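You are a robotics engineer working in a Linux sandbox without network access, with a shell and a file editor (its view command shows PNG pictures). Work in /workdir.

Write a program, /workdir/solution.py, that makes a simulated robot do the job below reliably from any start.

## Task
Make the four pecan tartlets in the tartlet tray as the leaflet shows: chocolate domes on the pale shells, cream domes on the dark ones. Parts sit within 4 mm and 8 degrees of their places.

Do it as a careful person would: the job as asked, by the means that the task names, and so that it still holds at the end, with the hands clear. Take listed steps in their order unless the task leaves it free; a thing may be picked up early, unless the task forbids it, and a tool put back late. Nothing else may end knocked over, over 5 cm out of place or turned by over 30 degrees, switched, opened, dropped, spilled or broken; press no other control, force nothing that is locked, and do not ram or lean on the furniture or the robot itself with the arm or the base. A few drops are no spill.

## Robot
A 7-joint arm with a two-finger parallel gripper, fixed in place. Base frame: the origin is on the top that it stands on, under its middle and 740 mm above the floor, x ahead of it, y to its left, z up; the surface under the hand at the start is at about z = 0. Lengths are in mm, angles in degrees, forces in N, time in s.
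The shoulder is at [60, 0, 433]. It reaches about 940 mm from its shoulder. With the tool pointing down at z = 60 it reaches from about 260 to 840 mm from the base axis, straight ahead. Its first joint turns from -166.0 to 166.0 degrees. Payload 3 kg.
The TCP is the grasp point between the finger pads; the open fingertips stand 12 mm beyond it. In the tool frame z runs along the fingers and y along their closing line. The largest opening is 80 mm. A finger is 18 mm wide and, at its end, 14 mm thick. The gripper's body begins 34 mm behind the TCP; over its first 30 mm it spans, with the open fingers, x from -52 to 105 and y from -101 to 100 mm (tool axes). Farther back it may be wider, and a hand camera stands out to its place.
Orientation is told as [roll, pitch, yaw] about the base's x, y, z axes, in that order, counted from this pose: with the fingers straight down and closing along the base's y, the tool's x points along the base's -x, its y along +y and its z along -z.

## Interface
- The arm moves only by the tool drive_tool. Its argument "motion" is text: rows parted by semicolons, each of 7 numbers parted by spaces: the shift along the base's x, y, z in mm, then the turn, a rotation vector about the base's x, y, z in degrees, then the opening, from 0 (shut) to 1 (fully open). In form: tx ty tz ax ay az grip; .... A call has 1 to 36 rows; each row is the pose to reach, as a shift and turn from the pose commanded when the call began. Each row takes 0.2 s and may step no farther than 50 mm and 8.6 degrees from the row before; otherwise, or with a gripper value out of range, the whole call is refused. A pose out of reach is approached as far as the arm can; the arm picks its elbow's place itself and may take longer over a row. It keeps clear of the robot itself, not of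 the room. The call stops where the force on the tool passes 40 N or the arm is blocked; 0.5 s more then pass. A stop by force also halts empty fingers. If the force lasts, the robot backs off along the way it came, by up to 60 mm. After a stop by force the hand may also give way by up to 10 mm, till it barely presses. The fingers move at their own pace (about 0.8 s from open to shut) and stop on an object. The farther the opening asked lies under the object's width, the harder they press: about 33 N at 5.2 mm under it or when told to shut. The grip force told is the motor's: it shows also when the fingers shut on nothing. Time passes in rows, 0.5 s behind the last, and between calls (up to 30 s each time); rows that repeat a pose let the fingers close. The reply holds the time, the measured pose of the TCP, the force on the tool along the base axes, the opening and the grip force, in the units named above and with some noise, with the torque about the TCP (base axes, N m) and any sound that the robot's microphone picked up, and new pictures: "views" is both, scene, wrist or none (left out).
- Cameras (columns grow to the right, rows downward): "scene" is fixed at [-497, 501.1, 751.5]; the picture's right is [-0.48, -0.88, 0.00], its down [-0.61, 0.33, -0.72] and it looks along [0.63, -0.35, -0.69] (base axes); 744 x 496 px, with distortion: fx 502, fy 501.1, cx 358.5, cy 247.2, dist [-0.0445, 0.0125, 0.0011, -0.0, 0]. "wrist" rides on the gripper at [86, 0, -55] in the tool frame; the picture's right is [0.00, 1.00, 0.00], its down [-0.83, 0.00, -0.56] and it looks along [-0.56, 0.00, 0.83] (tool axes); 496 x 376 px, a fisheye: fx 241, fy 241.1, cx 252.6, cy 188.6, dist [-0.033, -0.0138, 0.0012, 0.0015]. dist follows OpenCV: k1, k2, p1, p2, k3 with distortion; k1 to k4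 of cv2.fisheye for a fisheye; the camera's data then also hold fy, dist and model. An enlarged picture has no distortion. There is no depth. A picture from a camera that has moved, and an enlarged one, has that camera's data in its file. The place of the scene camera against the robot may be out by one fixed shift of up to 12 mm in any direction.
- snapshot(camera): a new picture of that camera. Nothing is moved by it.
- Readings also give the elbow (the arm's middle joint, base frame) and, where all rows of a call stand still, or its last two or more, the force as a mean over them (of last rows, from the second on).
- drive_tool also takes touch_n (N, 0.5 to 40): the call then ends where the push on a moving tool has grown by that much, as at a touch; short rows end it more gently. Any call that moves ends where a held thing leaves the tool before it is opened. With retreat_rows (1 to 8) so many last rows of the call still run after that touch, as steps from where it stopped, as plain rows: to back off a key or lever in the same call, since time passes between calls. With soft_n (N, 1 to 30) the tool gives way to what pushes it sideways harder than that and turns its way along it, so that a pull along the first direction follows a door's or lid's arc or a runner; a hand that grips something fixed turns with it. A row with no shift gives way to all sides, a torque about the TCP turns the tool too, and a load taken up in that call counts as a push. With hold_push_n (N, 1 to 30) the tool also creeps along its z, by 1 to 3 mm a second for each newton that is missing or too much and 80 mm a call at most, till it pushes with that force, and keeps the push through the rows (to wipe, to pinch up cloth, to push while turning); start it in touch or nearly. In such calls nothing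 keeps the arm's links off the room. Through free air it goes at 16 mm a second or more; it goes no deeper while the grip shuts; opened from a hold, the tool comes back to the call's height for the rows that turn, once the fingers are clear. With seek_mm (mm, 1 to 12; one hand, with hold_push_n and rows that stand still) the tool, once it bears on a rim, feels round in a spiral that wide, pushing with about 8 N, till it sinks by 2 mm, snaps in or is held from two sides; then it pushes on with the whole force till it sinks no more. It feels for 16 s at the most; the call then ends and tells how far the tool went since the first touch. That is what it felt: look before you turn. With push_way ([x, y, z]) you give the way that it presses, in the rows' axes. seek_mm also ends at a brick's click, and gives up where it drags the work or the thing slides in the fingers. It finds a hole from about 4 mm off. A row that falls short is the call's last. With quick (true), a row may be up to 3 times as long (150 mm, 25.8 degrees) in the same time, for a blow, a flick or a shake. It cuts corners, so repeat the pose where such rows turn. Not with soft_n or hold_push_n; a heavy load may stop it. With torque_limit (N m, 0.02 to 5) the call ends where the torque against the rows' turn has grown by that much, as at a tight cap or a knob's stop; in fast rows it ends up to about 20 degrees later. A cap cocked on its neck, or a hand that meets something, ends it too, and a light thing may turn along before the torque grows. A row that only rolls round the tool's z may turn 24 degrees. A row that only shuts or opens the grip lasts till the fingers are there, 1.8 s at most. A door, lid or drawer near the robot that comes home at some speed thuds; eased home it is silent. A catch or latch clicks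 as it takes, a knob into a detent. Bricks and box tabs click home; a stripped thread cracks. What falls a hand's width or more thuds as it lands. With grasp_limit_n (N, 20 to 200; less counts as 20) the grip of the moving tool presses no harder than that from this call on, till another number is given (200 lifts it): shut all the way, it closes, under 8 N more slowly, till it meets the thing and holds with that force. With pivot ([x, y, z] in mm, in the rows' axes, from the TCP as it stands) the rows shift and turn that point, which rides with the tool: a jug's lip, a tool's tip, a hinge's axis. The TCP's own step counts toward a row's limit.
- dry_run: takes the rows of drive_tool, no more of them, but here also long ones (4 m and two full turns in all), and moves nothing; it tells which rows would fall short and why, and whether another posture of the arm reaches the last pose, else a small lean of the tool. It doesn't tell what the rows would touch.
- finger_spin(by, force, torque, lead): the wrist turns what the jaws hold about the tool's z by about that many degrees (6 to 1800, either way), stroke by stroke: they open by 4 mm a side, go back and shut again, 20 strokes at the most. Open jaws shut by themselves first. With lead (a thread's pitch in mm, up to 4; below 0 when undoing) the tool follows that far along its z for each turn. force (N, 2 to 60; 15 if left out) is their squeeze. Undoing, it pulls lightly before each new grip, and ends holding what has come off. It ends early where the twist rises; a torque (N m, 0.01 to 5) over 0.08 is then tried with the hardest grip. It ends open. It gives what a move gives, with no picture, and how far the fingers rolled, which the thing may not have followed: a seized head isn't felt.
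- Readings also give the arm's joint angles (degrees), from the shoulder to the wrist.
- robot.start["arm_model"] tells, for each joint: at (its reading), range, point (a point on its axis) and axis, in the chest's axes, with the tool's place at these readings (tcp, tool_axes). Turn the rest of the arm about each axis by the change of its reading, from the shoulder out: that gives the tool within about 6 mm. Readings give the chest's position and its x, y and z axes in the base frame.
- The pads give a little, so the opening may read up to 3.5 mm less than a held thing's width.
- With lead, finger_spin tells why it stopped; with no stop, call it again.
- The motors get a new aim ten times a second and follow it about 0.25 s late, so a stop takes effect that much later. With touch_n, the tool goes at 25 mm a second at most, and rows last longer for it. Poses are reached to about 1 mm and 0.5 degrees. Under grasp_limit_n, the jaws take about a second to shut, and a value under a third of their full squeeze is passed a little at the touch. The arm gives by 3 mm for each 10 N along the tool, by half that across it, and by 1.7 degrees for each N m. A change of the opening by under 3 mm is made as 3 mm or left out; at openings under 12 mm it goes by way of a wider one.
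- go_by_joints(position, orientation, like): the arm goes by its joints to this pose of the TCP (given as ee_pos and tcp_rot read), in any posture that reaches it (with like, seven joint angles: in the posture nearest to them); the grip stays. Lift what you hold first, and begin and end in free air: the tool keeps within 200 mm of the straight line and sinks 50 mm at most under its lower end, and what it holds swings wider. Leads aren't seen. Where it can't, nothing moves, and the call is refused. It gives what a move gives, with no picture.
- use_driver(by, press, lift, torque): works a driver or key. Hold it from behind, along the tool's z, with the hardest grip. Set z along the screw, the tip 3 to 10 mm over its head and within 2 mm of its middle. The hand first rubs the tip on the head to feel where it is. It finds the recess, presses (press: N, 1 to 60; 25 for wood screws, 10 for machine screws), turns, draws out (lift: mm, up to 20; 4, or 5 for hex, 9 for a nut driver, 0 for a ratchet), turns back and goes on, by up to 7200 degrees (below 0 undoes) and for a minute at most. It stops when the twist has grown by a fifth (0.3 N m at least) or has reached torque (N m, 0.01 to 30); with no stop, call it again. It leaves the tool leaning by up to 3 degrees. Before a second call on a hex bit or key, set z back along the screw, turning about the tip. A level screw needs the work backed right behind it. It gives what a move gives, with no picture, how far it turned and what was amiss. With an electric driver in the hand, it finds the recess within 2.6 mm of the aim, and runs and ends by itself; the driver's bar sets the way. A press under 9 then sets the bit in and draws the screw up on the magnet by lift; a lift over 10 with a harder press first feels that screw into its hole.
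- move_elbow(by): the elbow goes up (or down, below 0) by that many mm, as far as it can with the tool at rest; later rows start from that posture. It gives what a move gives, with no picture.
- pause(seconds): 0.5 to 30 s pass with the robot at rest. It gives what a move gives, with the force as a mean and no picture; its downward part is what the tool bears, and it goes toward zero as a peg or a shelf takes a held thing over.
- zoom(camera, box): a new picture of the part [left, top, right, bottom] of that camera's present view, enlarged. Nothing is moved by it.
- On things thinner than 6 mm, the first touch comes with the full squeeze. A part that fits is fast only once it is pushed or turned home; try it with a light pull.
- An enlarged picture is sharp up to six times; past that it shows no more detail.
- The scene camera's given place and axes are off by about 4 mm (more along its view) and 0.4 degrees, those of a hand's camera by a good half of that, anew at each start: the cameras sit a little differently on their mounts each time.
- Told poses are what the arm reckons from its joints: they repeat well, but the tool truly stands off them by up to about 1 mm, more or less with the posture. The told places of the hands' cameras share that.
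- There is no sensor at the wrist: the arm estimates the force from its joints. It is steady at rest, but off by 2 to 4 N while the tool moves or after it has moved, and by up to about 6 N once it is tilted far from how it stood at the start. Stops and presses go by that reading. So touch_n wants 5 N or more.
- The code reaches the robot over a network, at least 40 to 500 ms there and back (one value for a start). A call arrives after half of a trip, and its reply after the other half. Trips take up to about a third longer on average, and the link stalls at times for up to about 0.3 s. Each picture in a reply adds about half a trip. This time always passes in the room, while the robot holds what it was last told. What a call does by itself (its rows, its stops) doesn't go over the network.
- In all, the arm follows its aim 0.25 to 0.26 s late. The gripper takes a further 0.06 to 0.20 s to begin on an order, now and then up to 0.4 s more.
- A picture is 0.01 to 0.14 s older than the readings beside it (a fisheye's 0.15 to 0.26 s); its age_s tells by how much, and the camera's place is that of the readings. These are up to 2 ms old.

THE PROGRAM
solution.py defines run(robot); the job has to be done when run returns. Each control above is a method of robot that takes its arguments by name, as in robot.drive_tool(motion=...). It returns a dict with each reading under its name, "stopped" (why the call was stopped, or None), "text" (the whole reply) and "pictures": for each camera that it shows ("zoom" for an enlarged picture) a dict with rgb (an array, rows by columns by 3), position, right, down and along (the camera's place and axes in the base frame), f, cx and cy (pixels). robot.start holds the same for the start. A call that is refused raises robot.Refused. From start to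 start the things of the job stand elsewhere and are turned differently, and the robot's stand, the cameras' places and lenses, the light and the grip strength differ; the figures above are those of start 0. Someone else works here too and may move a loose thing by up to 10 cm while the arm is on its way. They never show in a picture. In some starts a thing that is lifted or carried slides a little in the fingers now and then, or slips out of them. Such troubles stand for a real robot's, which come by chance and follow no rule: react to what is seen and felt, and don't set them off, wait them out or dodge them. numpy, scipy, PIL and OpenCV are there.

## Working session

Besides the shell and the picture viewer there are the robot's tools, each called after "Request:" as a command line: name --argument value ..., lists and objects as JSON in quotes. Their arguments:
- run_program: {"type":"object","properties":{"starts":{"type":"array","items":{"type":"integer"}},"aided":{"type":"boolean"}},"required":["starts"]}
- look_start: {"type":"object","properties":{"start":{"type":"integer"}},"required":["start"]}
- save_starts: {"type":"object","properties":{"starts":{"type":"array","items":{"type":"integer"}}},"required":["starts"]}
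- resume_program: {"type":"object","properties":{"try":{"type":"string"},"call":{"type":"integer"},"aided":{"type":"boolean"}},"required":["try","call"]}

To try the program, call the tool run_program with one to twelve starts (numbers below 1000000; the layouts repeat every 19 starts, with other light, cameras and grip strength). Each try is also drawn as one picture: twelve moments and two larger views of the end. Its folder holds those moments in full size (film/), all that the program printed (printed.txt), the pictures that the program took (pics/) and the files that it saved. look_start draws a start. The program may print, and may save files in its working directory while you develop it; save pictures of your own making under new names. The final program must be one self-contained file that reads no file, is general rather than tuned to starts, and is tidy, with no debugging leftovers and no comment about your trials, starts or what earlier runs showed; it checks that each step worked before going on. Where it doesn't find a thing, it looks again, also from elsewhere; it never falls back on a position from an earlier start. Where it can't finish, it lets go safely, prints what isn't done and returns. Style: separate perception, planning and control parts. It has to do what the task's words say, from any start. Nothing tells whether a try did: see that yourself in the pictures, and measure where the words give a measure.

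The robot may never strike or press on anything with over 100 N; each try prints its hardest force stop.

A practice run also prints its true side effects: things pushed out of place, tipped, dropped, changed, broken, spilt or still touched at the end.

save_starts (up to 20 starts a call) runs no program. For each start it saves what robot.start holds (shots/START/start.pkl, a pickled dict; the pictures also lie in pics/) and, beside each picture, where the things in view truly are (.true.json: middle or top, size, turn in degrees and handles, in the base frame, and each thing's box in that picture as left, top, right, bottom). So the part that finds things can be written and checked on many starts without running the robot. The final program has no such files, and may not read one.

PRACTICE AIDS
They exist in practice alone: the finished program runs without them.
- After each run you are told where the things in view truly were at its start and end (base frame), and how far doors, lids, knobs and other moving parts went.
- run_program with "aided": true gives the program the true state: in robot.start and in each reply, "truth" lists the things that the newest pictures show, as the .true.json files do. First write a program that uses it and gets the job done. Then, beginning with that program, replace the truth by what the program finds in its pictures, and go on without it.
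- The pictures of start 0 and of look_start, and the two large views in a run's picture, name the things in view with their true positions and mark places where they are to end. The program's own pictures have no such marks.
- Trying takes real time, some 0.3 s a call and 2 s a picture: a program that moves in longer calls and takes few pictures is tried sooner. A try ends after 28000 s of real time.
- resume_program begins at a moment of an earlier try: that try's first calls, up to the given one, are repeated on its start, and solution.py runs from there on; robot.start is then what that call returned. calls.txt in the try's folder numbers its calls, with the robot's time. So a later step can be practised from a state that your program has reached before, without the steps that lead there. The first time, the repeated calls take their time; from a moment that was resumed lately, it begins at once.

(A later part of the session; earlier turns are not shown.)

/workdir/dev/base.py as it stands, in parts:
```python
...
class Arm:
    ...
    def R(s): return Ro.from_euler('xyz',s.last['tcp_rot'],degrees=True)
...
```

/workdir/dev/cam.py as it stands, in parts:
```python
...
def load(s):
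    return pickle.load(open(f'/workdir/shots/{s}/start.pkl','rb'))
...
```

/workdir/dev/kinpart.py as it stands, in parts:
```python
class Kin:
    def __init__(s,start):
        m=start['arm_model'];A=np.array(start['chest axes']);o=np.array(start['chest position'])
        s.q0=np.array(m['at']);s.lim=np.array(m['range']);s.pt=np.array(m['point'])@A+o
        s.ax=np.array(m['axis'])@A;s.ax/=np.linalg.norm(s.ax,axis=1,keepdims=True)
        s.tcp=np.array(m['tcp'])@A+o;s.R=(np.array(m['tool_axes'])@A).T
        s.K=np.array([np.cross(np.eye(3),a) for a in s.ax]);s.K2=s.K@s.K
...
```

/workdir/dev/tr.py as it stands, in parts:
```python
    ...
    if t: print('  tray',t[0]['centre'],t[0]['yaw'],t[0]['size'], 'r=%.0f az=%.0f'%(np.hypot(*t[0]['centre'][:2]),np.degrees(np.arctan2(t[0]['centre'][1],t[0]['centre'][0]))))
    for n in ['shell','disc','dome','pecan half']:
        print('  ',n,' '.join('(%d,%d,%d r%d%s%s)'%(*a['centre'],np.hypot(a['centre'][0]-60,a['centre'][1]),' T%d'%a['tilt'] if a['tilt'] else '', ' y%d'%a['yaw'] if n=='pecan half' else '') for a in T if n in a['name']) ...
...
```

```bash
cd /workdir && cat > dev/p0_head.py <<'E'
"""Assemble four pecan tartlets in the tartlet tray, in the order of the leaflet.

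Lengths are in mm, angles in degrees and forces in N, in the robot's base frame.
The parts of this file: models of the things, perception, planning, control, and the job.
"""
from dataclasses import dataclass

import cv2
import numpy as np
from scipy import ndimage
from scipy.spatial.transform import Rotation

# ----------------------------------------------------------------------------------------------
# Geometry and models of the things
# ----------------------------------------------------------------------------------------------

UP = np.array([0.0, 0.0, 1.0])
TOOL_DOWN = np.diag([-1.0, 1.0, -1.0])


def unit(vectors):
    return vectors / np.maximum(np.linalg.norm(vectors, axis=-1, keepdims=True), 1e-9)


def turn(axes, angles):
    return Rotation.from_euler(axes, angles, degrees=True).as_matrix()


def angle_between(a, b):
    return np.degrees(np.arccos(np.clip(np.sum(unit(a) * unit(b), axis=-1), -1, 1)))


def circle(count):
    angles = np.arange(count) * 2 * np.pi / count
    return np.stack([np.cos(angles), np.sin(angles), np.zeros(count)], axis=1)


class Pose:
    """A rigid placement: origin p and axes R (as columns)."""

    def __init__(self, p=(0, 0, 0), R=None):
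        self.p = np.array(p, float)
        self.R = np.eye(3) if R is None else np.array(R, float)

    def __matmul__(self, other):
        return Pose(self.apply(other.p), self.R @ other.R)

    def apply(self, points):
        return np.asarray(points, float) @ self.R.T + self.p

    def local(self, points):
        return (np.asarray(points, float) - self.p) @ self.R

    def inverse(self):
        return Pose(-self.p @ self.R, self.R.T)

    def shifted(self, shift):
        return Pose(self.p + shift, self.R)

    def nudged(self, step):
        """The pose after a shift step[:3] and a turn step[3:] about its own origin."""
        return Pose(self.p + step[:3], Rotation.from_rotvec(step[3:], degrees=True).as_matrix() @ self.R)

    def step_to(self, other):
        return np.r_[other.p - self.p, Rotation.from_matrix(other.R @ self.R.T).as_rotvec(degrees=True)]

    def distance(self, other):
        return float(np.linalg.norm(other.p - self.p))

    def angle(self, other):
        return float(np.linalg.norm(self.step_to(other)[3:]))

    @property
    def tilt(self):
        return float(angle_between(self.R[:, 2], UP))

    @property
    def yaw(self):
        return float(np.degrees(np.arctan2(self.R[1, 0], self.R[0, 0])))


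def upright(p, yaw=0.0):
    return Pose(p, turn("z", yaw))


class Box:
    """A block between two corners in the frame of a pose."""

    def __init__(self, low, high, pose=None):
        low, high = np.minimum(low, high), np.maximum(low, high)
        self.pose = (pose or Pose()) @ Pose((low + high) / 2)
        self.half = (high - low) / 2

    def distance(self, points):
        beyond = np.abs(self.pose.local(points)) - self.half
        return np.linalg.norm(np.maximum(beyond, 0), axis=-1) + np.minimum(beyond.max(axis=-1), 0)

    def hides(self, eye, points):
        start = self.pose.local(eye)
        way = self.pose.local(points) - start
        way = np.where(np.abs(way) < 1e-6, 1e-6, way)
        a, b = (-self.half - start) / way, (self.half - start) / way
        enter, leave = np.minimum(a, b).max(axis=-1), np.maximum(a, b).min(axis=-1)
        return (enter < leave) & (enter < 1) & (leave > 0)


class Column:
    """An upright cylinder that stands on the table."""

    def __init__(self, centre, radius, top):
        self.centre, self.radius, self.top = np.array(centre[:2], float), radius, top

    def distance(self, points):
        side = np.linalg.norm(points[..., :2] - self.centre, axis=-1) - self.radius
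        above = points[..., 2] - self.top
        return np.hypot(np.maximum(side, 0), np.maximum(above, 0)) + np.minimum(np.maximum(side, above), 0)

    def hides(self, eye, points):
        way = points - eye
        low = np.clip((self.top - eye[2]) / np.minimum(way[..., 2], -1e-6), 0, None)
        nearest = way[..., :2] @ (self.centre - eye[:2]) / np.maximum(np.sum(way[..., :2] ** 2, axis=-1), 1e-6)
        share = np.clip(nearest, np.minimum(low, 1), 1)[..., None]
        return (low < 1) & (np.linalg.norm(eye[:2] + share * way[..., :2] - self.centre, axis=-1) < self.radius)


class Solid:
    """A convex part given by rings (radius, height); its origin is the middle of its underside."""

    def __init__(self, rings, edge, slimness=1.0):
        self.radius = max(radius for radius, _ in rings)
        self.height = rings[-1][1]
        self.slimness = slimness
        self.edge = np.array(edge, float)
        section = circle(60) * [1, slimness, 0]
        self.points = np.vstack([section * radius + height * UP for radius, height in rings])

    def outline(self, eye):
        """Points of the silhouette as seen from the eye, and the direction out of it at each."""
        along = unit(self.points.mean(axis=0) - eye)
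        right = unit(np.cross(along, np.eye(3)[np.argmin(np.abs(along))]))
        plane = np.array([right, np.cross(along, right)])
        rays = self.points - eye
        flat = rays @ plane.T / (rays @ along)[:, None]
        hull = cv2.convexHull(np.float32(flat * 1000), returnPoints=False)[:, 0]
        hull = np.r_[hull, hull[0]]
        length = np.r_[0, np.cumsum(np.linalg.norm(np.diff(flat[hull], axis=0), axis=1))]
        at = np.linspace(0, length[-1], 96, endpoint=False)
        points = np.stack([np.interp(at, length, column) for column in self.points[hull].T], axis=1)
        tangents = np.roll(points, -1, axis=0) - np.roll(points, 1, axis=0)
        out = unit(np.cross(tangents, points - eye))
        out *= np.sign(np.sum(out * (points - self.points.mean(axis=0)), axis=1))[:, None]
        return points, tangents, out, np.tile(self.edge, (len(points), 1))


class Drawing:
    """Flat convex patches, each given by its corners and by how its colour differs from that around it."""

    def __init__(self, patches, spacing):
        rows = []
        for corners, edge in patches:
            corners = np.array(corners, float)
            for a, b in zip(corners, np.roll(corners, -1, axis=0)):
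                out = unit(np.cross(b - a, UP))
                out *= np.sign(out @ (a - corners.mean(axis=0)))
                shares = np.linspace(0, 1, int(np.linalg.norm(b - a) / spacing) + 2)[1:-1]
                rows += [(a + share * (b - a), b - a, out, edge) for share in shares]
        self.samples = [np.array(column, float) for column in zip(*rows)]

    def outline(self, eye):
        return self.samples


def rectangle(left, right, near, far, z=0.0):
    return [(left, near, z), (right, near, z), (right, far, z), (left, far, z)]


# Colours are (log brightness, log red over blue, log green over magenta). An edge is told by weights
# on the colour just inside less the colour just outside.
TEAL_EDGE = (0.0, -1.5, 2.0)
TRAY_HALF = (90.0, 101.0)
TRAY_TOP = 15.0


class TrayShape(Drawing):
    """The tray's rim and its label, which lies along the side at -y."""

    def __init__(self):
        x, y = TRAY_HALF
        super().__init__([(rectangle(-x, x, -y, y, TRAY_TOP), TEAL_EDGE),
                          (rectangle(-81, 81, -95, -73, TRAY_TOP), (0.5, 1.0, -1.0))], spacing=5)

    def outline(self, eye):
        points, tangents, out, edges = self.samples
        on_rim = np.any(np.abs(points[:, :2]) > np.array(TRAY_HALF) - 0.1, axis=1)
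        side_shows = on_rim & (np.sum(out * (eye - points), axis=1) > 0)
        return points - np.outer(side_shows, TRAY_TOP * UP), tangents, out, edges


@dataclass(frozen=True, eq=False)
class Kind:
    name: str
    shape: Solid
    colour: tuple       # against the table
    grips: tuple        # (turn of the closing line from the part's y, width between the pads)
    tip_height: float   # of the fingertips over the part's underside
    hold_height: float  # of the line where the pads bear
    seat: float         # height of the underside in the finished tartlet
    drop: float         # how far over its seat it is let go

    @property
    def round(self):
        return self.shape.slimness == 1.0


SHELL_RINGS = [(23.3, 0), (28.1, 18), (28.1, 19)]
DOME_RINGS = [(18.5, 0), (20.3, 2), (21, 5), (21, 8), (20.3, 11.5), (18.6, 14.5), (16, 16.7), (12, 18)]
PECAN_RINGS = [(12, 0), (15.5, 1.5), (16.5, 4), (15.3, 6.5), (12, 8.5), (6, 10)]
PALE_SHELL = Kind("pale shell", Solid(SHELL_RINGS, (0, 1.0, 0)), (-0.39, 0.76, 0.10), ((0, 57),), 13, 18, 5, 0.7)
DARK_SHELL = Kind("dark shell", Solid(SHELL_RINGS, (-0.4, 1.0, -1.5)), (-1.22, 0.43, -0.09), ((0, 57),), 13, 18, 5, 0.7)
FILLING = Kind("filling disc", Solid([(20.5, 0), (24, 14), (23.6, 15)], (0, 1.0, 0)),
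               (-0.48, 0.92, 0.06), ((0, 47.5),), 11, 14, 9, 4.5)
CREAM_DOME = Kind("cream dome", Solid(DOME_RINGS, (0.3, 3.0, 3.0)), (0.17, 0.20, 0.04), ((0, 42),), 5.5, 8, 24, 0.7)
CHOCOLATE_DOME = Kind("chocolate dome", Solid(DOME_RINGS, (-0.8, 0, -2.0)),
                      (-0.96, 0.15, -0.07), ((0, 42),), 5.5, 8, 24, 0.7)
PECAN = Kind("pecan half", Solid(PECAN_RINGS, (-0.3, 1.0, -1.5), slimness=0.6),
             (-1.0, 0.62, -0.13), ((0, 20), (90, 33)), 0.8, 4, 42, 0.5)
KINDS = (PALE_SHELL, DARK_SHELL, FILLING, CREAM_DOME, CHOCOLATE_DOME, PECAN)

# The leaflet's tartlets, from the bottom up, by their wells in the tray's frame; pecans lie along its x.
DARK_TARTLET = (DARK_SHELL, FILLING, CREAM_DOME, PECAN)
PALE_TARTLET = (PALE_SHELL, FILLING, CHOCOLATE_DOME, PECAN)
RECIPE = {(-45, 57): DARK_TARTLET, (45, 57): PALE_TARTLET, (-45, -33): PALE_TARTLET, (45, -33): DARK_TARTLET}

TRAY = TrayShape()
BOARD_TOP = 6.0
RAIL_TOP = 14.0

# The leaflet's frame lies on its sheet, in the middle of the lower edge, with y up the sheet.
LEAFLET_SLOPE = 60.0
LEAFLET_PANELS = (rectangle(80, 172, 16, 124),
                  [(-93, 42, 0), (7, 24, 0), (46, 108, 0), (-53, 125, 0)],
                  [(-194, 180, 0), (-125, 166, 0), (-103, 226, 0), (-171, 234, 0)])
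LEAFLET = Drawing([(panel, (-0.3, -1.0, 1.0)) for panel in LEAFLET_PANELS], spacing=8)

# The robot's own stand: plate, pedestal, first link and post.
ARM_AXIS = np.array([60.0, 0.0, 0.0])
STAND = (Box((-200, -130, 70), (145, 215, 100)), Column((0, 0), 105, 70),
         Column(ARM_AXIS, 64, 480), Column((-160, 172), 32, 1500))


@dataclass(eq=False)
class Part:
    kind: Kind
    pose: Pose
    misfit: float = 0.0

    @property
    def middle(self):
        return self.pose.apply(self.kind.shape.height / 2 * UP)

    def column(self):
        return Column(self.middle, self.kind.shape.radius, self.pose.apply(self.kind.shape.points)[:, 2].max())


def leaflet_blocks(pose):
    foot = upright(pose.p, pose.yaw)
    return [Box((-212, 0, -8), (212, 308, 2), pose), Box((-160, 70, 0), (160, 195, 110), foot)]


def azimuth(point):
    return np.degrees(np.arctan2(point[..., 1] - ARM_AXIS[1], point[..., 0] - ARM_AXIS[0]))


def reach(point):
    return np.linalg.norm((point - ARM_AXIS)[..., :2], axis=-1)


def around_arm(radius, angle, z):
    return ARM_AXIS + turn("z", angle) @ [radius, 0, z]


E
cat > dev/p1_see.py <<'E'
# ----------------------------------------------------------------------------------------------
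# Perception
# ----------------------------------------------------------------------------------------------

def hand_blocks(tool, opening):
    """What the hand hides from its own camera."""
    blocks = [Box((-40, -110, -100), (27, 110, -30), tool)]
    for side in (-1, 1):
        inner = side * (opening / 2 - 1.5)
        blocks.append(Box((-11, inner, -8), (11, inner + side * 19, 13.5), tool))
        blocks.append(Box((-13, inner + side * 3, -40), (13, inner + side * 31, -5), tool))
    return blocks


class View:
    """A picture with its camera. The camera's frame has x to the right, y down and z along the view."""

    def __init__(self, picture, mount, blocks):
        self.told = Pose(picture["position"], np.transpose([picture[key] for key in ("right", "down", "along")]))
        self.camera = self.told @ mount
        self.blocks = list(blocks)
        self.focal = np.array([picture["f"], picture.get("fy", picture["f"])], float)
        self.centre = np.array([picture["cx"], picture["cy"]], float)
        self.fisheye = picture["dist"] if picture.get("model") == "fisheye" else None
        self.size = np.array(picture["rgb"].shape[1::-1])
        red, green, blue = cv2.split(np.log(cv2.GaussianBlur(np.float32(picture["rgb"]), (0, 0), 0.7) + 8))
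        self.colours = cv2.merge([(red + green + blue) / 3, red - blue, green - (red + blue) / 2])

    def _bent(self, angle):
        return 1 + sum(k * angle ** (2 * n + 2) for n, k in enumerate(self.fisheye))

    def project(self, points, camera=None):
        local = (camera or self.camera).local(points)
        if self.fisheye is None:
            scale = 1 / np.maximum(local[..., 2], 1.0)
        else:
            off_axis = np.maximum(np.hypot(local[..., 0], local[..., 1]), 1e-6)
            angle = np.minimum(np.arctan2(off_axis, local[..., 2]), 1.5)
            scale = angle * self._bent(angle) / off_axis
        return local[..., :2] * scale[..., None] * self.focal + self.centre

    def on_plane(self, pixel, z):
        """Where the ray through a pixel meets the level z."""
        flat = (np.asarray(pixel, float) - self.centre) / self.focal
        if self.fisheye is not None:
            angle = bent = np.linalg.norm(flat)
            for _ in range(10):
                angle = bent / self._bent(angle)
            flat = unit(flat) * np.tan(min(angle, 1.5))
        ray = self.camera.R @ np.r_[flat, 1]
        return self.camera.p + ray * (z - self.camera.p[2]) / min(ray[2], -1e-3)

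    def sees(self, points):
        pixels = self.project(points)
        seen = np.all((pixels > 3) & (pixels < self.size - 4), axis=-1)
        seen &= angle_between(points - self.camera.p, self.camera.R[:, 2]) < 56
        for block in self.blocks:
            seen &= ~block.hides(self.camera.p, points)
        return seen

    def sample(self, pixels):
        """Colours at a two-dimensional array of pixel places."""
        return cv2.remap(self.colours, np.float32(pixels), None, cv2.INTER_LINEAR, borderMode=cv2.BORDER_REPLICATE)


class Edges:
    """The picture's edges that lie nearest to the outline of a shape at a pose."""

    STEPS = 24

    def __init__(self, view, shape, pose, span):
        points, tangents, out, weights = shape.outline(pose.local(view.camera.p))
        seen = view.sees(pose.apply(points))
        self.view, self.points, self.share = view, points[seen], seen.mean()
        self.count = int(seen.sum())
        if not self.count:
            return
        pixels = view.project(pose.apply(self.points))
        along = unit(view.project(pose.apply(self.points + 0.1 * unit(tangents[seen]))) - pixels)
        self.normals = along[:, ::-1] * [1, -1]
        outward = view.project(pose.apply(self.points + 0.1 * out[seen])) - pixels
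        self.normals *= np.sign(np.sum(self.normals * outward, axis=1))[:, None]
        self.pixels_per_mm = view.focal[0] / np.linalg.norm(pose.apply(self.points) - view.camera.p, axis=1)
        step = np.maximum(1.4 * span * self.pixels_per_mm / self.STEPS, 0.35)
        ticks = np.arange(-self.STEPS, self.STEPS + 1)
        lines = pixels[:, None] + (ticks * step[:, None])[..., None] * self.normals[:, None]
        profile = np.mean([view.sample(lines + side * (along * step[:, None])[:, None]) for side in (-3, 0, 3)], axis=0)
        fall = -ndimage.gaussian_filter1d(profile, 2.0, axis=1, order=1, mode="nearest") * 5.0
        score = np.einsum("ntc,nc->nt", fall, weights[seen])
        score = np.maximum(score, 0) + 0.25 * np.abs(fall[..., 0])
        best = np.clip(np.argmax(score * np.exp(-0.5 * (ticks / (0.7 * self.STEPS)) ** 2), axis=1), 1, 2 * self.STEPS - 1)
        before, peak, after = (score[np.arange(self.count), best + k] for k in (-1, 0, 1))
        fine = np.clip(0.5 * (before - after) / np.minimum(before - 2 * peak + after, -1e-6), -1, 1)
        self.found = pixels + ((ticks[best] + fine) * step)[:, None] * self.normals
        self.strength = np.clip((peak - 0.03) / 0.12, 0, 1)
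        self.blur = np.maximum(0.25, 0.5 / self.pixels_per_mm)

    def offsets(self, pose, camera=None):
        """How far, in mm, the found edges lie outside the outline at this pose."""
        pixels = self.view.project(pose.apply(self.points), camera)
        return np.sum((self.found - pixels) * self.normals, axis=1) / self.pixels_per_mm

    def trust(self, pose, span):
        width = np.maximum(0.25 * span, 1.5 * self.blur)
        return np.sqrt(self.strength) / (1 + (self.offsets(pose) / width) ** 2) / np.hypot(self.blur, 0.1 * span) / 3

    def agreeing(self, pose):
        return np.sum((np.abs(self.offsets(pose)) < 0.3 + 2 * self.blur) & (self.strength > 0.2))


def gauss_newton(residuals, size):
    """The step that best cancels the residuals."""
    base = residuals(np.zeros(size))
    slopes = np.stack([(residuals(0.01 * axis) - base) / 0.01 for axis in np.eye(size)], axis=1)
    return np.linalg.lstsq(slopes, -base, rcond=None)[0]


@dataclass
class Fit:
    pose: Pose
    support: float  # share of the visible outline that was found in the pictures
    share: float    # share of the outline that the best view shows


def fit_pose(views, shape, guess, leeway, spans=(6, 6, 4, 4, 2.5, 2.5, 1.5, 1.5, 1.5), start=None):
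    """Fit a shape's outline to the views. Leeway tells how far it may be from the guess (shift and turn)."""
    pose, edges = start or guess, []
    for span in spans:
        edges = [e for e in (Edges(view, shape, pose, span) for view in views) if e.count]
        if not edges:
            return Fit(guess, 0.0, 0.0)
        for _ in range(2):
            trusts = [e.trust(pose, span) for e in edges]

            def residuals(step):
                moved = pose.nudged(step)
                return np.concatenate([guess.step_to(moved) / leeway]
                                      + [e.offsets(moved) * trust for e, trust in zip(edges, trusts)])

            pose = pose.nudged(gauss_newton(residuals, 6))
    return Fit(pose, sum(e.agreeing(pose) for e in edges) / sum(e.count for e in edges), max(e.share for e in edges))


ON_TABLE = np.array([30, 30, 0.05, 0.02, 0.02, 20])


def fit_mount(views, tray):
    """The camera's true place on the hand against its told one, from views of the tray from several sides."""
    mount = Pose()
    for span in (5, 5, 3, 3, 2, 2, 1.5, 1.5):
        edges = [e for e in (Edges(view, TRAY, tray, span) for view in views) if e.count]
        trusts = [e.trust(tray, span) for e in edges]

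        def residuals(step):
            moved, offset = tray.nudged(step[:6]), mount.nudged(step[6:])
            prior = [upright([*moved.p[:2], 0], moved.yaw).step_to(moved) / [1, 1, 0.1, 0.03, 0.03, 1],
                     Pose().step_to(offset) / [2, 2, 2, 0.1, 0.1, 0.1]]
            return np.concatenate(prior + [e.offsets(moved, e.view.told @ offset) * trust
                                           for e, trust in zip(edges, trusts)])

        step = gauss_newton(residuals, 12)
        tray, mount = tray.nudged(step[:6]), mount.nudged(step[6:])
        for view in views:
            view.camera = view.told @ mount
    return mount, upright([*tray.p[:2], 0], tray.yaw)


def table_colour(views):
    """The colour of the table and the boards, which fill the brighter half of the views."""
    colours = np.concatenate([view.colours[20:240:4, 60:-60:4].reshape(-1, 3) for view in views])
    return np.median(colours[colours[:, 0] > np.percentile(colours[:, 0], 60)], axis=0)


def is_teal(colours, table):
    return (colours[..., 1] < table[1] - 0.17) & (colours[..., 2] > table[2] + 0.05)


class Plan:
    """A view redrawn as seen from straight above, for things at one level."""

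    def __init__(self, view, z, centre, half, cell):
        ticks = np.arange(-half, half, cell)
        self.points = np.stack(np.meshgrid(centre[0] + ticks, centre[1] + ticks, [z]), axis=-1)[:, :, 0]
        self.colours = view.sample(view.project(self.points))
        coarse = np.uint8(view.sees(self.points[2::4, 2::4]))
        self.seen = cv2.resize(coarse, self.points.shape[:2], interpolation=cv2.INTER_NEAREST) > 0


def find_leaflet(views, table):
    """The leaflet's pose, from its teal pictures; None if it is not in the views."""
    points, _, out, _ = LEAFLET.samples
    probes = np.concatenate([points[::2] - 7 * out[::2], points[::2] + 7 * out[::2]])
    signs = np.repeat([1.0, -1.0], len(probes) // 2)
    middles = [np.mean(panel, axis=0) for panel in LEAFLET_PANELS[:2]]
    slopes = [turn("xz", [LEAFLET_SLOPE, yaw]) for yaw in range(0, 360, 4)]
    guesses = []
    for view in views:
        mask = cv2.morphologyEx(np.uint8(is_teal(view.colours, table)), cv2.MORPH_CLOSE, np.ones((3, 3)))
        _, _, stats, centres = cv2.connectedComponentsWithStats(mask)
        for index in np.argsort(-stats[1:, cv2.CC_STAT_AREA])[:4] + 1:
            for middle in middles:
                spot = view.on_plane(centres[index], (slopes[0] @ middle)[2])
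                guesses += [Pose(spot - R @ middle, R) for R in slopes]
    if not guesses:
        return None
    places = np.array([guess.apply(probes) for guess in guesses])
    scores = sum((is_teal(view.sample(view.project(places)), table) & view.sees(places)) @ signs for view in views)
    fits = [fit_pose(views, LEAFLET, guesses[index], ON_TABLE, spans=(14, 10, 7, 5, 4))
            for index in np.argsort(-scores)[:3]]
    best = max(fits, key=lambda fit: fit.support)
    return best.pose if best.support > 0.35 else None


def find_tray(views, table):
    """The tray's pose, with the label telling which way round it lies; None if it is not in the views."""
    cell = 4
    plans = [Plan(view, TRAY_TOP, ARM_AXIS, 880, cell) for view in views]
    teal = sum(plan.seen & is_teal(plan.colours, table) for plan in plans)
    mask = np.uint8(teal > 0.5 * sum(plan.seen for plan in plans))
    contours, _ = cv2.findContours(cv2.morphologyEx(mask, cv2.MORPH_OPEN, np.ones((2, 2))),
                                   cv2.RETR_EXTERNAL, cv2.CHAIN_APPROX_SIMPLE)
    if not contours:
        return None
    centre, _, yaw = cv2.minAreaRect(max(contours, key=lambda contour: cv2.contourArea(cv2.convexHull(contour))))
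    middle = np.r_[plans[0].points[0, 0, :2] + np.array(centre) * cell, 0]
    fits = [fit_pose(views, TRAY, upright(middle, yaw + quarter), ON_TABLE, spans=(16, 12, 8, 6, 4, 3))
            for quarter in (0, 90, 180, 270)]
    best = max(fits, key=lambda fit: fit.support)
    return upright([*best.pose.p[:2], 0], best.pose.yaw) if best.support > 0.6 and best.share > 0.6 else None


@dataclass
class Spot:
    """A patch in one view that may be a part."""
    place: np.ndarray
    yaw: float
    misfits: np.ndarray  # for each kind
    weight: float


def find_spots(view, table, centre, half):
    """Patches of a part's size that are warmer or darker than what they lie on."""
    cell = 2
    plan = Plan(view, 15.0, centre, half, cell)
    teal = is_teal(plan.colours, table)
    plain = np.where((plan.seen & ~teal)[..., None], plan.colours - table, 0)
    levels = np.array([60, 200, 200])
    ground = cv2.medianBlur(np.uint8(np.clip(plain[1::3, 1::3] * levels + 128, 0, 255)), 27)
    ground = (cv2.resize(np.float32(ground), plain.shape[:2]) - 128) / levels
    contrast = plain - ground
    mask = np.uint8((contrast[..., 1] > 0.12 + 0.25 * np.maximum(-contrast[..., 0], 0)) | (contrast[..., 0] < -0.62))
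    mask = ndimage.binary_fill_holes(cv2.morphologyEx(mask, cv2.MORPH_CLOSE, np.ones((3, 3))))
    depth = cv2.distanceTransform(np.uint8(mask), cv2.DIST_L2, cv2.DIST_MASK_PRECISE) * cell
    smooth = cv2.GaussianBlur(depth, (0, 0), 2)
    peaks = (smooth == ndimage.maximum_filter(smooth, 21)) & (depth > 6) & (depth < 36) & (ground[..., 0] > -0.45)
    spots, span = [], 28
    for row, column in np.argwhere(peaks[span:-span, span:-span]) + span:
        window = np.s_[row - span:row + span + 1, column - span:column + span + 1]
        offsets = (plan.points[window] - plan.points[row, column])[..., :2]
        away = np.linalg.norm(offsets, axis=-1)
        radius = depth[window][away < 5].max()
        ring = (away > radius + 12) & (away < radius + 19)
        if not plan.seen[window][away < radius + 4].all() or mask[window][ring].mean() > 0.45:
            continue
        colour = np.median(contrast[window][away < 0.75 * radius], axis=0)
        body = offsets[mask[window] & (away < max(radius + 3, 21))]
        long_way = np.linalg.eigh(np.cov(body.T))[1][:, 1]
        misfits = [np.sum(((colour - kind.colour) / [0.25, 0.07 + 0.1 * kind.colour[1], 0.03]) ** 2)
                   + ((radius - kind.shape.radius * kind.shape.slimness) / 2.2) ** 2 for kind in KINDS]
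        place = plan.points[row, column] + np.r_[body.mean(axis=0), 0]
        sight = view.camera.p - place
        if min(misfits) < 25:
            spots.append(Spot(place, np.degrees(np.arctan2(long_way[1], long_way[0])), np.array(misfits),
                              (sight[2] / (sight @ sight)) ** 3))
    return spots


def find_parts(views, table, centre, half):
    """The parts in a square of the table on which the views agree."""
    groups = []
    for spot in sorted((s for view in views for s in find_spots(view, table, centre, half)), key=lambda s: -s.weight):
        group = next((g for g in groups if np.linalg.norm(g[0].place - spot.place) < 22), None)
        if group is None:
            groups.append([spot])
        else:
            group.append(spot)
    parts = []
    for group in groups:
        weights = [spot.weight for spot in group]
        place = np.average([spot.place for spot in group], axis=0, weights=weights)
        misfits = np.average([spot.misfits for spot in group], axis=0, weights=weights)
        kind = KINDS[np.argmin(misfits)]
        witnesses = sum(view.sees(place + 40 * circle(8)).all() for view in views)
        if 2 * len(group) >= witnesses:
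            foot = RAIL_TOP if kind is PECAN else BOARD_TOP / 2
            parts.append(Part(kind, upright([*place[:2], foot], group[0].yaw), misfits.min()))
    return parts


E
cat > dev/lib.py <<'E'
import sys,glob,os,pickle,json,time
_src=''.join(open(f).read() for f in sorted(glob.glob('/workdir/dev/p[0-3]_*.py')))
exec(compile(_src,'sol','exec'),globals())
NAMES={'plain tartlet shell':PALE_SHELL,'cocoa tartlet shell':DARK_SHELL,'pecan filling disc':FILLING,'bourbon cream dome':CREAM_DOME,'chocolate dome':CHOCOLATE_DOME,'pecan half':PECAN}
np.set_printoptions(precision=1,suppress=True,linewidth=200)
def toolpose(r): return Pose(r['ee_pos'],turn('xyz',r['tcp_rot'])@TOOL_DOWN)
def alltruth(replies):
    T=[]
    for r in replies:
        for t in r.get('truth',[]):
            if not any(a['name']==t['name'] and np.linalg.norm(np.subtract(a['centre'],t['centre']))<5 for a in T): T.append(t)
    return T
E
cat > dev/t_survey.py <<'E'
exec(open('/workdir/dev/lib.py').read())
for f in sorted(glob.glob('runs/009*/survey.pkl')):
    L=pickle.load(open(f,'rb'));T=alltruth([e['reply'] for e in L]);t0=time.time()
    views=[View(e['reply']['pictures']['wrist'],Pose(),hand_blocks(toolpose(e['pose']),80)+list(STAND)) for e in L]
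    table=table_colour(views);lf=find_leaflet(views,table);t1=time.time()
    for v in views: v.blocks+=leaflet_blocks(lf)
    tray=find_tray(views,table);t2=time.time()
    parts=find_parts(views,table,ARM_AXIS,960);t3=time.time()
    print(f,table,'leaf',upright(lf.p,lf.yaw).apply([0,96.5,0]),round(lf.yaw,1),fit_pose(views,LEAFLET,lf,ON_TABLE,(4,)).support,'tray',tray.p,round(tray.yaw,1),fit_pose(views,TRAY,tray,ON_TABLE,(3,)).support,'t %.1f %.1f %.1f'%(t1-t0,t2-t1,t3-t2))
    print('   ',[(t['centre'],t['yaw']) for t in T if t['name'] in('leaflet','tartlet tray')])
    o=[]
    for p in parts:
        t=min((t for t in T if t['name'] in NAMES),key=lambda t:np.linalg.norm(t['centre'][:2]-p.pose.p[:2]));d=np.linalg.norm(t['centre'][:2]-p.pose.p[:2])
        o.append('%s %.0f m%.0f'%(p.kind.name[:4],d,p.misfit)+('' if NAMES[t['name']] is p.kind and d<12 else ' WRONG %s'%p.pose.p))
    print('   ',len(parts),'; '.join(o))
E
python3 dev/t_survey.py
```

```text
runs/009_start0/survey.pkl [ 5.1  0.1 -0. ] leaf [474.8 349.4  -0. ] -51.3 0.0 tray [255.9 145.    0. ] -51.6 0.8215102974828375 t 3.8 0.6 1.4
    [([256.0, 146.0, 8.0], -51.0)]
    16 peca 0 m1; peca 1 m1; dark 1 m1; fill 2 m1; choc 1 m7; peca 1 m1; fill 2 m1; fill 2 m1; fill 4 m5; choc 6 m11; pale 4 m1; crea 3 m0; peca 0 m1; pale 2 m1; dark 2 m1; crea 2 m1
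runs/009_start13/survey.pkl [ 5.1  0.  -0. ] leaf [ 507.6 -263.8    0. ] -135.7 0.0 tray [347.  -18.6   0. ] -139.7 0.9506903353057199 t 3.4 0.6 1.4
    [([347.0, -21.0, 8.0], -140.0)]
    16 peca 1 m0; crea 2 m0; dark 3 m0; crea 1 m0; peca 1 m0; peca 1 m1; choc 4 m3; choc 6 m7; fill 4 m1; peca 1 m1; dark 5 m0; fill 3 m1; fill 5 m1; pale 7 m0; fill 3 m1; pale 3 m2
runs/009_start5/survey.pkl [ 5.   0.1 -0. ] leaf [509.  259.2   0. ] -78.5 0.0 tray [236.  127.7   0. ] -88.5 0.8843710292249047 t 3.3 0.5 1.4
    [([239.0, 131.0, 8.0], -88.0)]
    16 peca 1 m0; crea 2 m1; crea 2 m1; peca 2 m1; fill 3 m1; dark 1 m0; choc 4 m8; peca 2 m1; pale 1 m1; choc 4 m3; peca 3 m1; dark 2 m0; fill 1 m1; fill 2 m2; pale 3 m1; fill 6 m0
runs/009_start9/survey.pkl [5.1 0.1 0. ] leaf [554.6 272.6   0. ] -91.1 0.0 tray [242.9 173.8   0. ] -90.1 0.7588571428571429 t 3.5 0.5 1.3
    [([245.0, 176.0, 8.0], -90.0)]
    16 choc 2 m5; peca 74 m1 WRONG [ 214.2 -231.4   14. ]; fill 1 m1; peca 1 m0; choc 5 m8; crea 2 m4; dark 2 m0; crea 2 m0; dark 2 m0; peca 2 m0; peca 2 m1; pale 1 m2; fill 2 m1; pale 1 m1; fill 2 m1; fill 6 m1
```

```bash
cd /workdir && ls dev && cat dev/p0_head.py
```

```text
base.py
cam.py
kin0.py
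kinpart.py
lib.py
mont.py
p0_head.py
p1_see.py
plate.py
sheet.py
t.py
t_survey.py
tr.py
"""Assemble four pecan tartlets in the tartlet tray, in the order of the leaflet.

Lengths are in mm, angles in degrees and forces in N, in the robot's base frame.
The parts of this file: models of the things, perception, planning, control, and the job.
"""
from dataclasses import dataclass

import cv2
import numpy as np
from scipy import ndimage
from scipy.spatial.transform import Rotation

# ----------------------------------------------------------------------------------------------
# Geometry and models of the things
# ----------------------------------------------------------------------------------------------

UP = np.array([0.0, 0.0, 1.0])
TOOL_DOWN = np.diag([-1.0, 1.0, -1.0])


def unit(vectors):
    return vectors / np.maximum(np.linalg.norm(vectors, axis=-1, keepdims=True), 1e-9)


def turn(axes, angles):
    return Rotation.from_euler(axes, angles, degrees=True).as_matrix()


def angle_between(a, b):
    return np.degrees(np.arccos(np.clip(np.sum(unit(a) * unit(b), axis=-1), -1, 1)))


def circle(count):
    angles = np.arange(count) * 2 * np.pi / count
    return np.stack([np.cos(angles), np.sin(angles), np.zeros(count)], axis=1)


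class Pose:
    """A rigid placement: origin p and axes R (as columns)."""

    def __init__(self, p=(0, 0, 0), R=None):
        self.p = np.array(p, float)
        self.R = np.eye(3) if R is None else np.array(R, float)

    def __matmul__(self, other):
        return Pose(self.apply(other.p), self.R @ other.R)

    def apply(self, points):
        return np.asarray(points, float) @ self.R.T + self.p

    def local(self, points):
        return (np.asarray(points, float) - self.p) @ self.R

    def inverse(self):
        return Pose(-self.p @ self.R, self.R.T)

    def shifted(self, shift):
        return Pose(self.p + shift, self.R)

    def nudged(self, step):
        """The pose after a shift step[:3] and a turn step[3:] about its own origin."""
        return Pose(self.p + step[:3], Rotation.from_rotvec(step[3:], degrees=True).as_matrix() @ self.R)

    def step_to(self, other):
        return np.r_[other.p - self.p, Rotation.from_matrix(other.R @ self.R.T).as_rotvec(degrees=True)]

    def distance(self, other):
        return float(np.linalg.norm(other.p - self.p))

    def angle(self, other):
        return float(np.linalg.norm(self.step_to(other)[3:]))

    @property
    def tilt(self):
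        return float(angle_between(self.R[:, 2], UP))

    @property
    def yaw(self):
        return float(np.degrees(np.arctan2(self.R[1, 0], self.R[0, 0])))


def upright(p, yaw=0.0):
    return Pose(p, turn("z", yaw))


class Box:
    """A block between two corners in the frame of a pose."""

    def __init__(self, low, high, pose=None):
        low, high = np.minimum(low, high), np.maximum(low, high)
        self.pose = (pose or Pose()) @ Pose((low + high) / 2)
        self.half = (high - low) / 2

    def distance(self, points):
        beyond = np.abs(self.pose.local(points)) - self.half
        return np.linalg.norm(np.maximum(beyond, 0), axis=-1) + np.minimum(beyond.max(axis=-1), 0)

    def hides(self, eye, points):
        start = self.pose.local(eye)
        way = self.pose.local(points) - start
        way = np.where(np.abs(way) < 1e-6, 1e-6, way)
        a, b = (-self.half - start) / way, (self.half - start) / way
        enter, leave = np.minimum(a, b).max(axis=-1), np.maximum(a, b).min(axis=-1)
        return (enter < leave) & (enter < 1) & (leave > 0)


class Column:
    """An upright cylinder that stands on the table."""

    def __init__(self, centre, radius, top):
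        self.centre, self.radius, self.top = np.array(centre[:2], float), radius, top

    def distance(self, points):
        side = np.linalg.norm(points[..., :2] - self.centre, axis=-1) - self.radius
        above = points[..., 2] - self.top
        return np.hypot(np.maximum(side, 0), np.maximum(above, 0)) + np.minimum(np.maximum(side, above), 0)

    def hides(self, eye, points):
        way = points - eye
        low = np.clip((self.top - eye[2]) / np.minimum(way[..., 2], -1e-6), 0, None)
        nearest = way[..., :2] @ (self.centre - eye[:2]) / np.maximum(np.sum(way[..., :2] ** 2, axis=-1), 1e-6)
        share = np.clip(nearest, np.minimum(low, 1), 1)[..., None]
        return (low < 1) & (np.linalg.norm(eye[:2] + share * way[..., :2] - self.centre, axis=-1) < self.radius)


class Solid:
    """A convex part given by rings (radius, height); its origin is the middle of its underside."""

    def __init__(self, rings, edge, slimness=1.0):
        self.radius = max(radius for radius, _ in rings)
        self.height = rings[-1][1]
        self.slimness = slimness
        self.edge = np.array(edge, float)
        section = circle(60) * [1, slimness, 0]
        self.points = np.vstack([section * radius + height * UP for radius, height in rings])

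    def outline(self, eye):
        """Points of the silhouette as seen from the eye, and the direction out of it at each."""
        along = unit(self.points.mean(axis=0) - eye)
        right = unit(np.cross(along, np.eye(3)[np.argmin(np.abs(along))]))
        plane = np.array([right, np.cross(along, right)])
        rays = self.points - eye
        flat = rays @ plane.T / (rays @ along)[:, None]
        hull = cv2.convexHull(np.float32(flat * 1000), returnPoints=False)[:, 0]
        hull = np.r_[hull, hull[0]]
        length = np.r_[0, np.cumsum(np.linalg.norm(np.diff(flat[hull], axis=0), axis=1))]
        at = np.linspace(0, length[-1], 96, endpoint=False)
        points = np.stack([np.interp(at, length, column) for column in self.points[hull].T], axis=1)
        tangents = np.roll(points, -1, axis=0) - np.roll(points, 1, axis=0)
        out = unit(np.cross(tangents, points - eye))
        out *= np.sign(np.sum(out * (points - self.points.mean(axis=0)), axis=1))[:, None]
        return points, tangents, out, np.tile(self.edge, (len(points), 1))


class Drawing:
    """Flat convex patches, each given by its corners and by how its colour differs from that around it."""

    def __init__(self, patches, spacing):
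        rows = []
        for corners, edge in patches:
            corners = np.array(corners, float)
            for a, b in zip(corners, np.roll(corners, -1, axis=0)):
                out = unit(np.cross(b - a, UP))
                out *= np.sign(out @ (a - corners.mean(axis=0)))
                shares = np.linspace(0, 1, int(np.linalg.norm(b - a) / spacing) + 2)[1:-1]
                rows += [(a + share * (b - a), b - a, out, edge) for share in shares]
        self.samples = [np.array(column, float) for column in zip(*rows)]

    def outline(self, eye):
        return self.samples


def rectangle(left, right, near, far, z=0.0):
    return [(left, near, z), (right, near, z), (right, far, z), (left, far, z)]


# Colours are (log brightness, log red over blue, log green over magenta). An edge is told by weights
# on the colour just inside less the colour just outside.
TEAL_EDGE = (0.0, -1.5, 2.0)
TRAY_HALF = (90.0, 101.0)
TRAY_TOP = 15.0


class TrayShape(Drawing):
    """The tray's rim and its label, which lies along the side at -y."""

    def __init__(self):
        x, y = TRAY_HALF
        super().__init__([(rectangle(-x, x, -y, y, TRAY_TOP), TEAL_EDGE),
                          (rectangle(-81, 81, -95, -73, TRAY_TOP), (0.5, 1.0, -1.0))], spacing=5)

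    def outline(self, eye):
        points, tangents, out, edges = self.samples
        on_rim = np.any(np.abs(points[:, :2]) > np.array(TRAY_HALF) - 0.1, axis=1)
        side_shows = on_rim & (np.sum(out * (eye - points), axis=1) > 0)
        return points - np.outer(side_shows, TRAY_TOP * UP), tangents, out, edges


@dataclass(frozen=True, eq=False)
class Kind:
    name: str
    shape: Solid
    colour: tuple       # against the table
    grips: tuple        # (turn of the closing line from the part's y, width between the pads)
    tip_height: float   # of the fingertips over the part's underside
    hold_height: float  # of the line where the pads bear
    seat: float         # height of the underside in the finished tartlet
    drop: float         # how far over its seat it is let go

    @property
    def round(self):
        return self.shape.slimness == 1.0


SHELL_RINGS = [(23.3, 0), (28.1, 18), (28.1, 19)]
DOME_RINGS = [(18.5, 0), (20.3, 2), (21, 5), (21, 8), (20.3, 11.5), (18.6, 14.5), (16, 16.7), (12, 18)]
PECAN_RINGS = [(12, 0), (15.5, 1.5), (16.5, 4), (15.3, 6.5), (12, 8.5), (6, 10)]
PALE_SHELL = Kind("pale shell", Solid(SHELL_RINGS, (0, 1.0, 0)), (-0.39, 0.76, 0.10), ((0, 57),), 13, 18, 5, 0.7)
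DARK_SHELL = Kind("dark shell", Solid(SHELL_RINGS, (-0.4, 1.0, -1.5)), (-1.22, 0.43, -0.09), ((0, 57),), 13, 18, 5, 0.7)
FILLING = Kind("filling disc", Solid([(20.5, 0), (24, 14), (23.6, 15)], (0, 1.0, 0)),
               (-0.48, 0.92, 0.06), ((0, 47.5),), 11, 14, 9, 4.5)
CREAM_DOME = Kind("cream dome", Solid(DOME_RINGS, (0.3, 3.0, 3.0)), (0.17, 0.20, 0.04), ((0, 42),), 5.5, 8, 24, 0.7)
CHOCOLATE_DOME = Kind("chocolate dome", Solid(DOME_RINGS, (-0.8, 0, -2.0)),
                      (-0.96, 0.15, -0.07), ((0, 42),), 5.5, 8, 24, 0.7)
PECAN = Kind("pecan half", Solid(PECAN_RINGS, (-0.3, 1.0, -1.5), slimness=0.6),
             (-1.0, 0.62, -0.13), ((0, 20), (90, 33)), 0.8, 4, 42, 0.5)
KINDS = (PALE_SHELL, DARK_SHELL, FILLING, CREAM_DOME, CHOCOLATE_DOME, PECAN)

# The leaflet's tartlets, from the bottom up, by their wells in the tray's frame; pecans lie along its x.
DARK_TARTLET = (DARK_SHELL, FILLING, CREAM_DOME, PECAN)
PALE_TARTLET = (PALE_SHELL, FILLING, CHOCOLATE_DOME, PECAN)
RECIPE = {(-45, 57): DARK_TARTLET, (45, 57): PALE_TARTLET, (-45, -33): PALE_TARTLET, (45, -33): DARK_TARTLET}

TRAY = TrayShape()
BOARD_TOP = 6.0
RAIL_TOP = 14.0

# The leaflet's frame lies on its sheet, in the middle of the lower edge, with y up the sheet.
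LEAFLET_SLOPE = 60.0
LEAFLET_PANELS = (rectangle(80, 172, 16, 124),
                  [(-93, 42, 0), (7, 24, 0), (46, 108, 0), (-53, 125, 0)],
                  [(-194, 180, 0), (-125, 166, 0), (-103, 226, 0), (-171, 234, 0)])
LEAFLET = Drawing([(panel, (-0.3, -1.0, 1.0)) for panel in LEAFLET_PANELS], spacing=8)

# The robot's own stand: plate, pedestal, first link and post.
ARM_AXIS = np.array([60.0, 0.0, 0.0])
STAND = (Box((-200, -130, 70), (145, 215, 100)), Column((0, 0), 105, 70),
         Column(ARM_AXIS, 64, 480), Column((-160, 172), 32, 1500))


@dataclass(eq=False)
class Part:
    kind: Kind
    pose: Pose
    misfit: float = 0.0

    @property
    def middle(self):
        return self.pose.apply(self.kind.shape.height / 2 * UP)

    def column(self):
        return Column(self.middle, self.kind.shape.radius, self.pose.apply(self.kind.shape.points)[:, 2].max())


def leaflet_blocks(pose):
    foot = upright(pose.p, pose.yaw)
    return [Box((-212, 0, -8), (212, 308, 2), pose), Box((-160, 70, 0), (160, 195, 110), foot)]


def azimuth(point):
    return np.degrees(np.arctan2(point[..., 1] - ARM_AXIS[1], point[..., 0] - ARM_AXIS[0]))


def reach(point):
    return np.linalg.norm((point - ARM_AXIS)[..., :2], axis=-1)


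def around_arm(radius, angle, z):
    return ARM_AXIS + turn("z", angle) @ [radius, 0, z]
```

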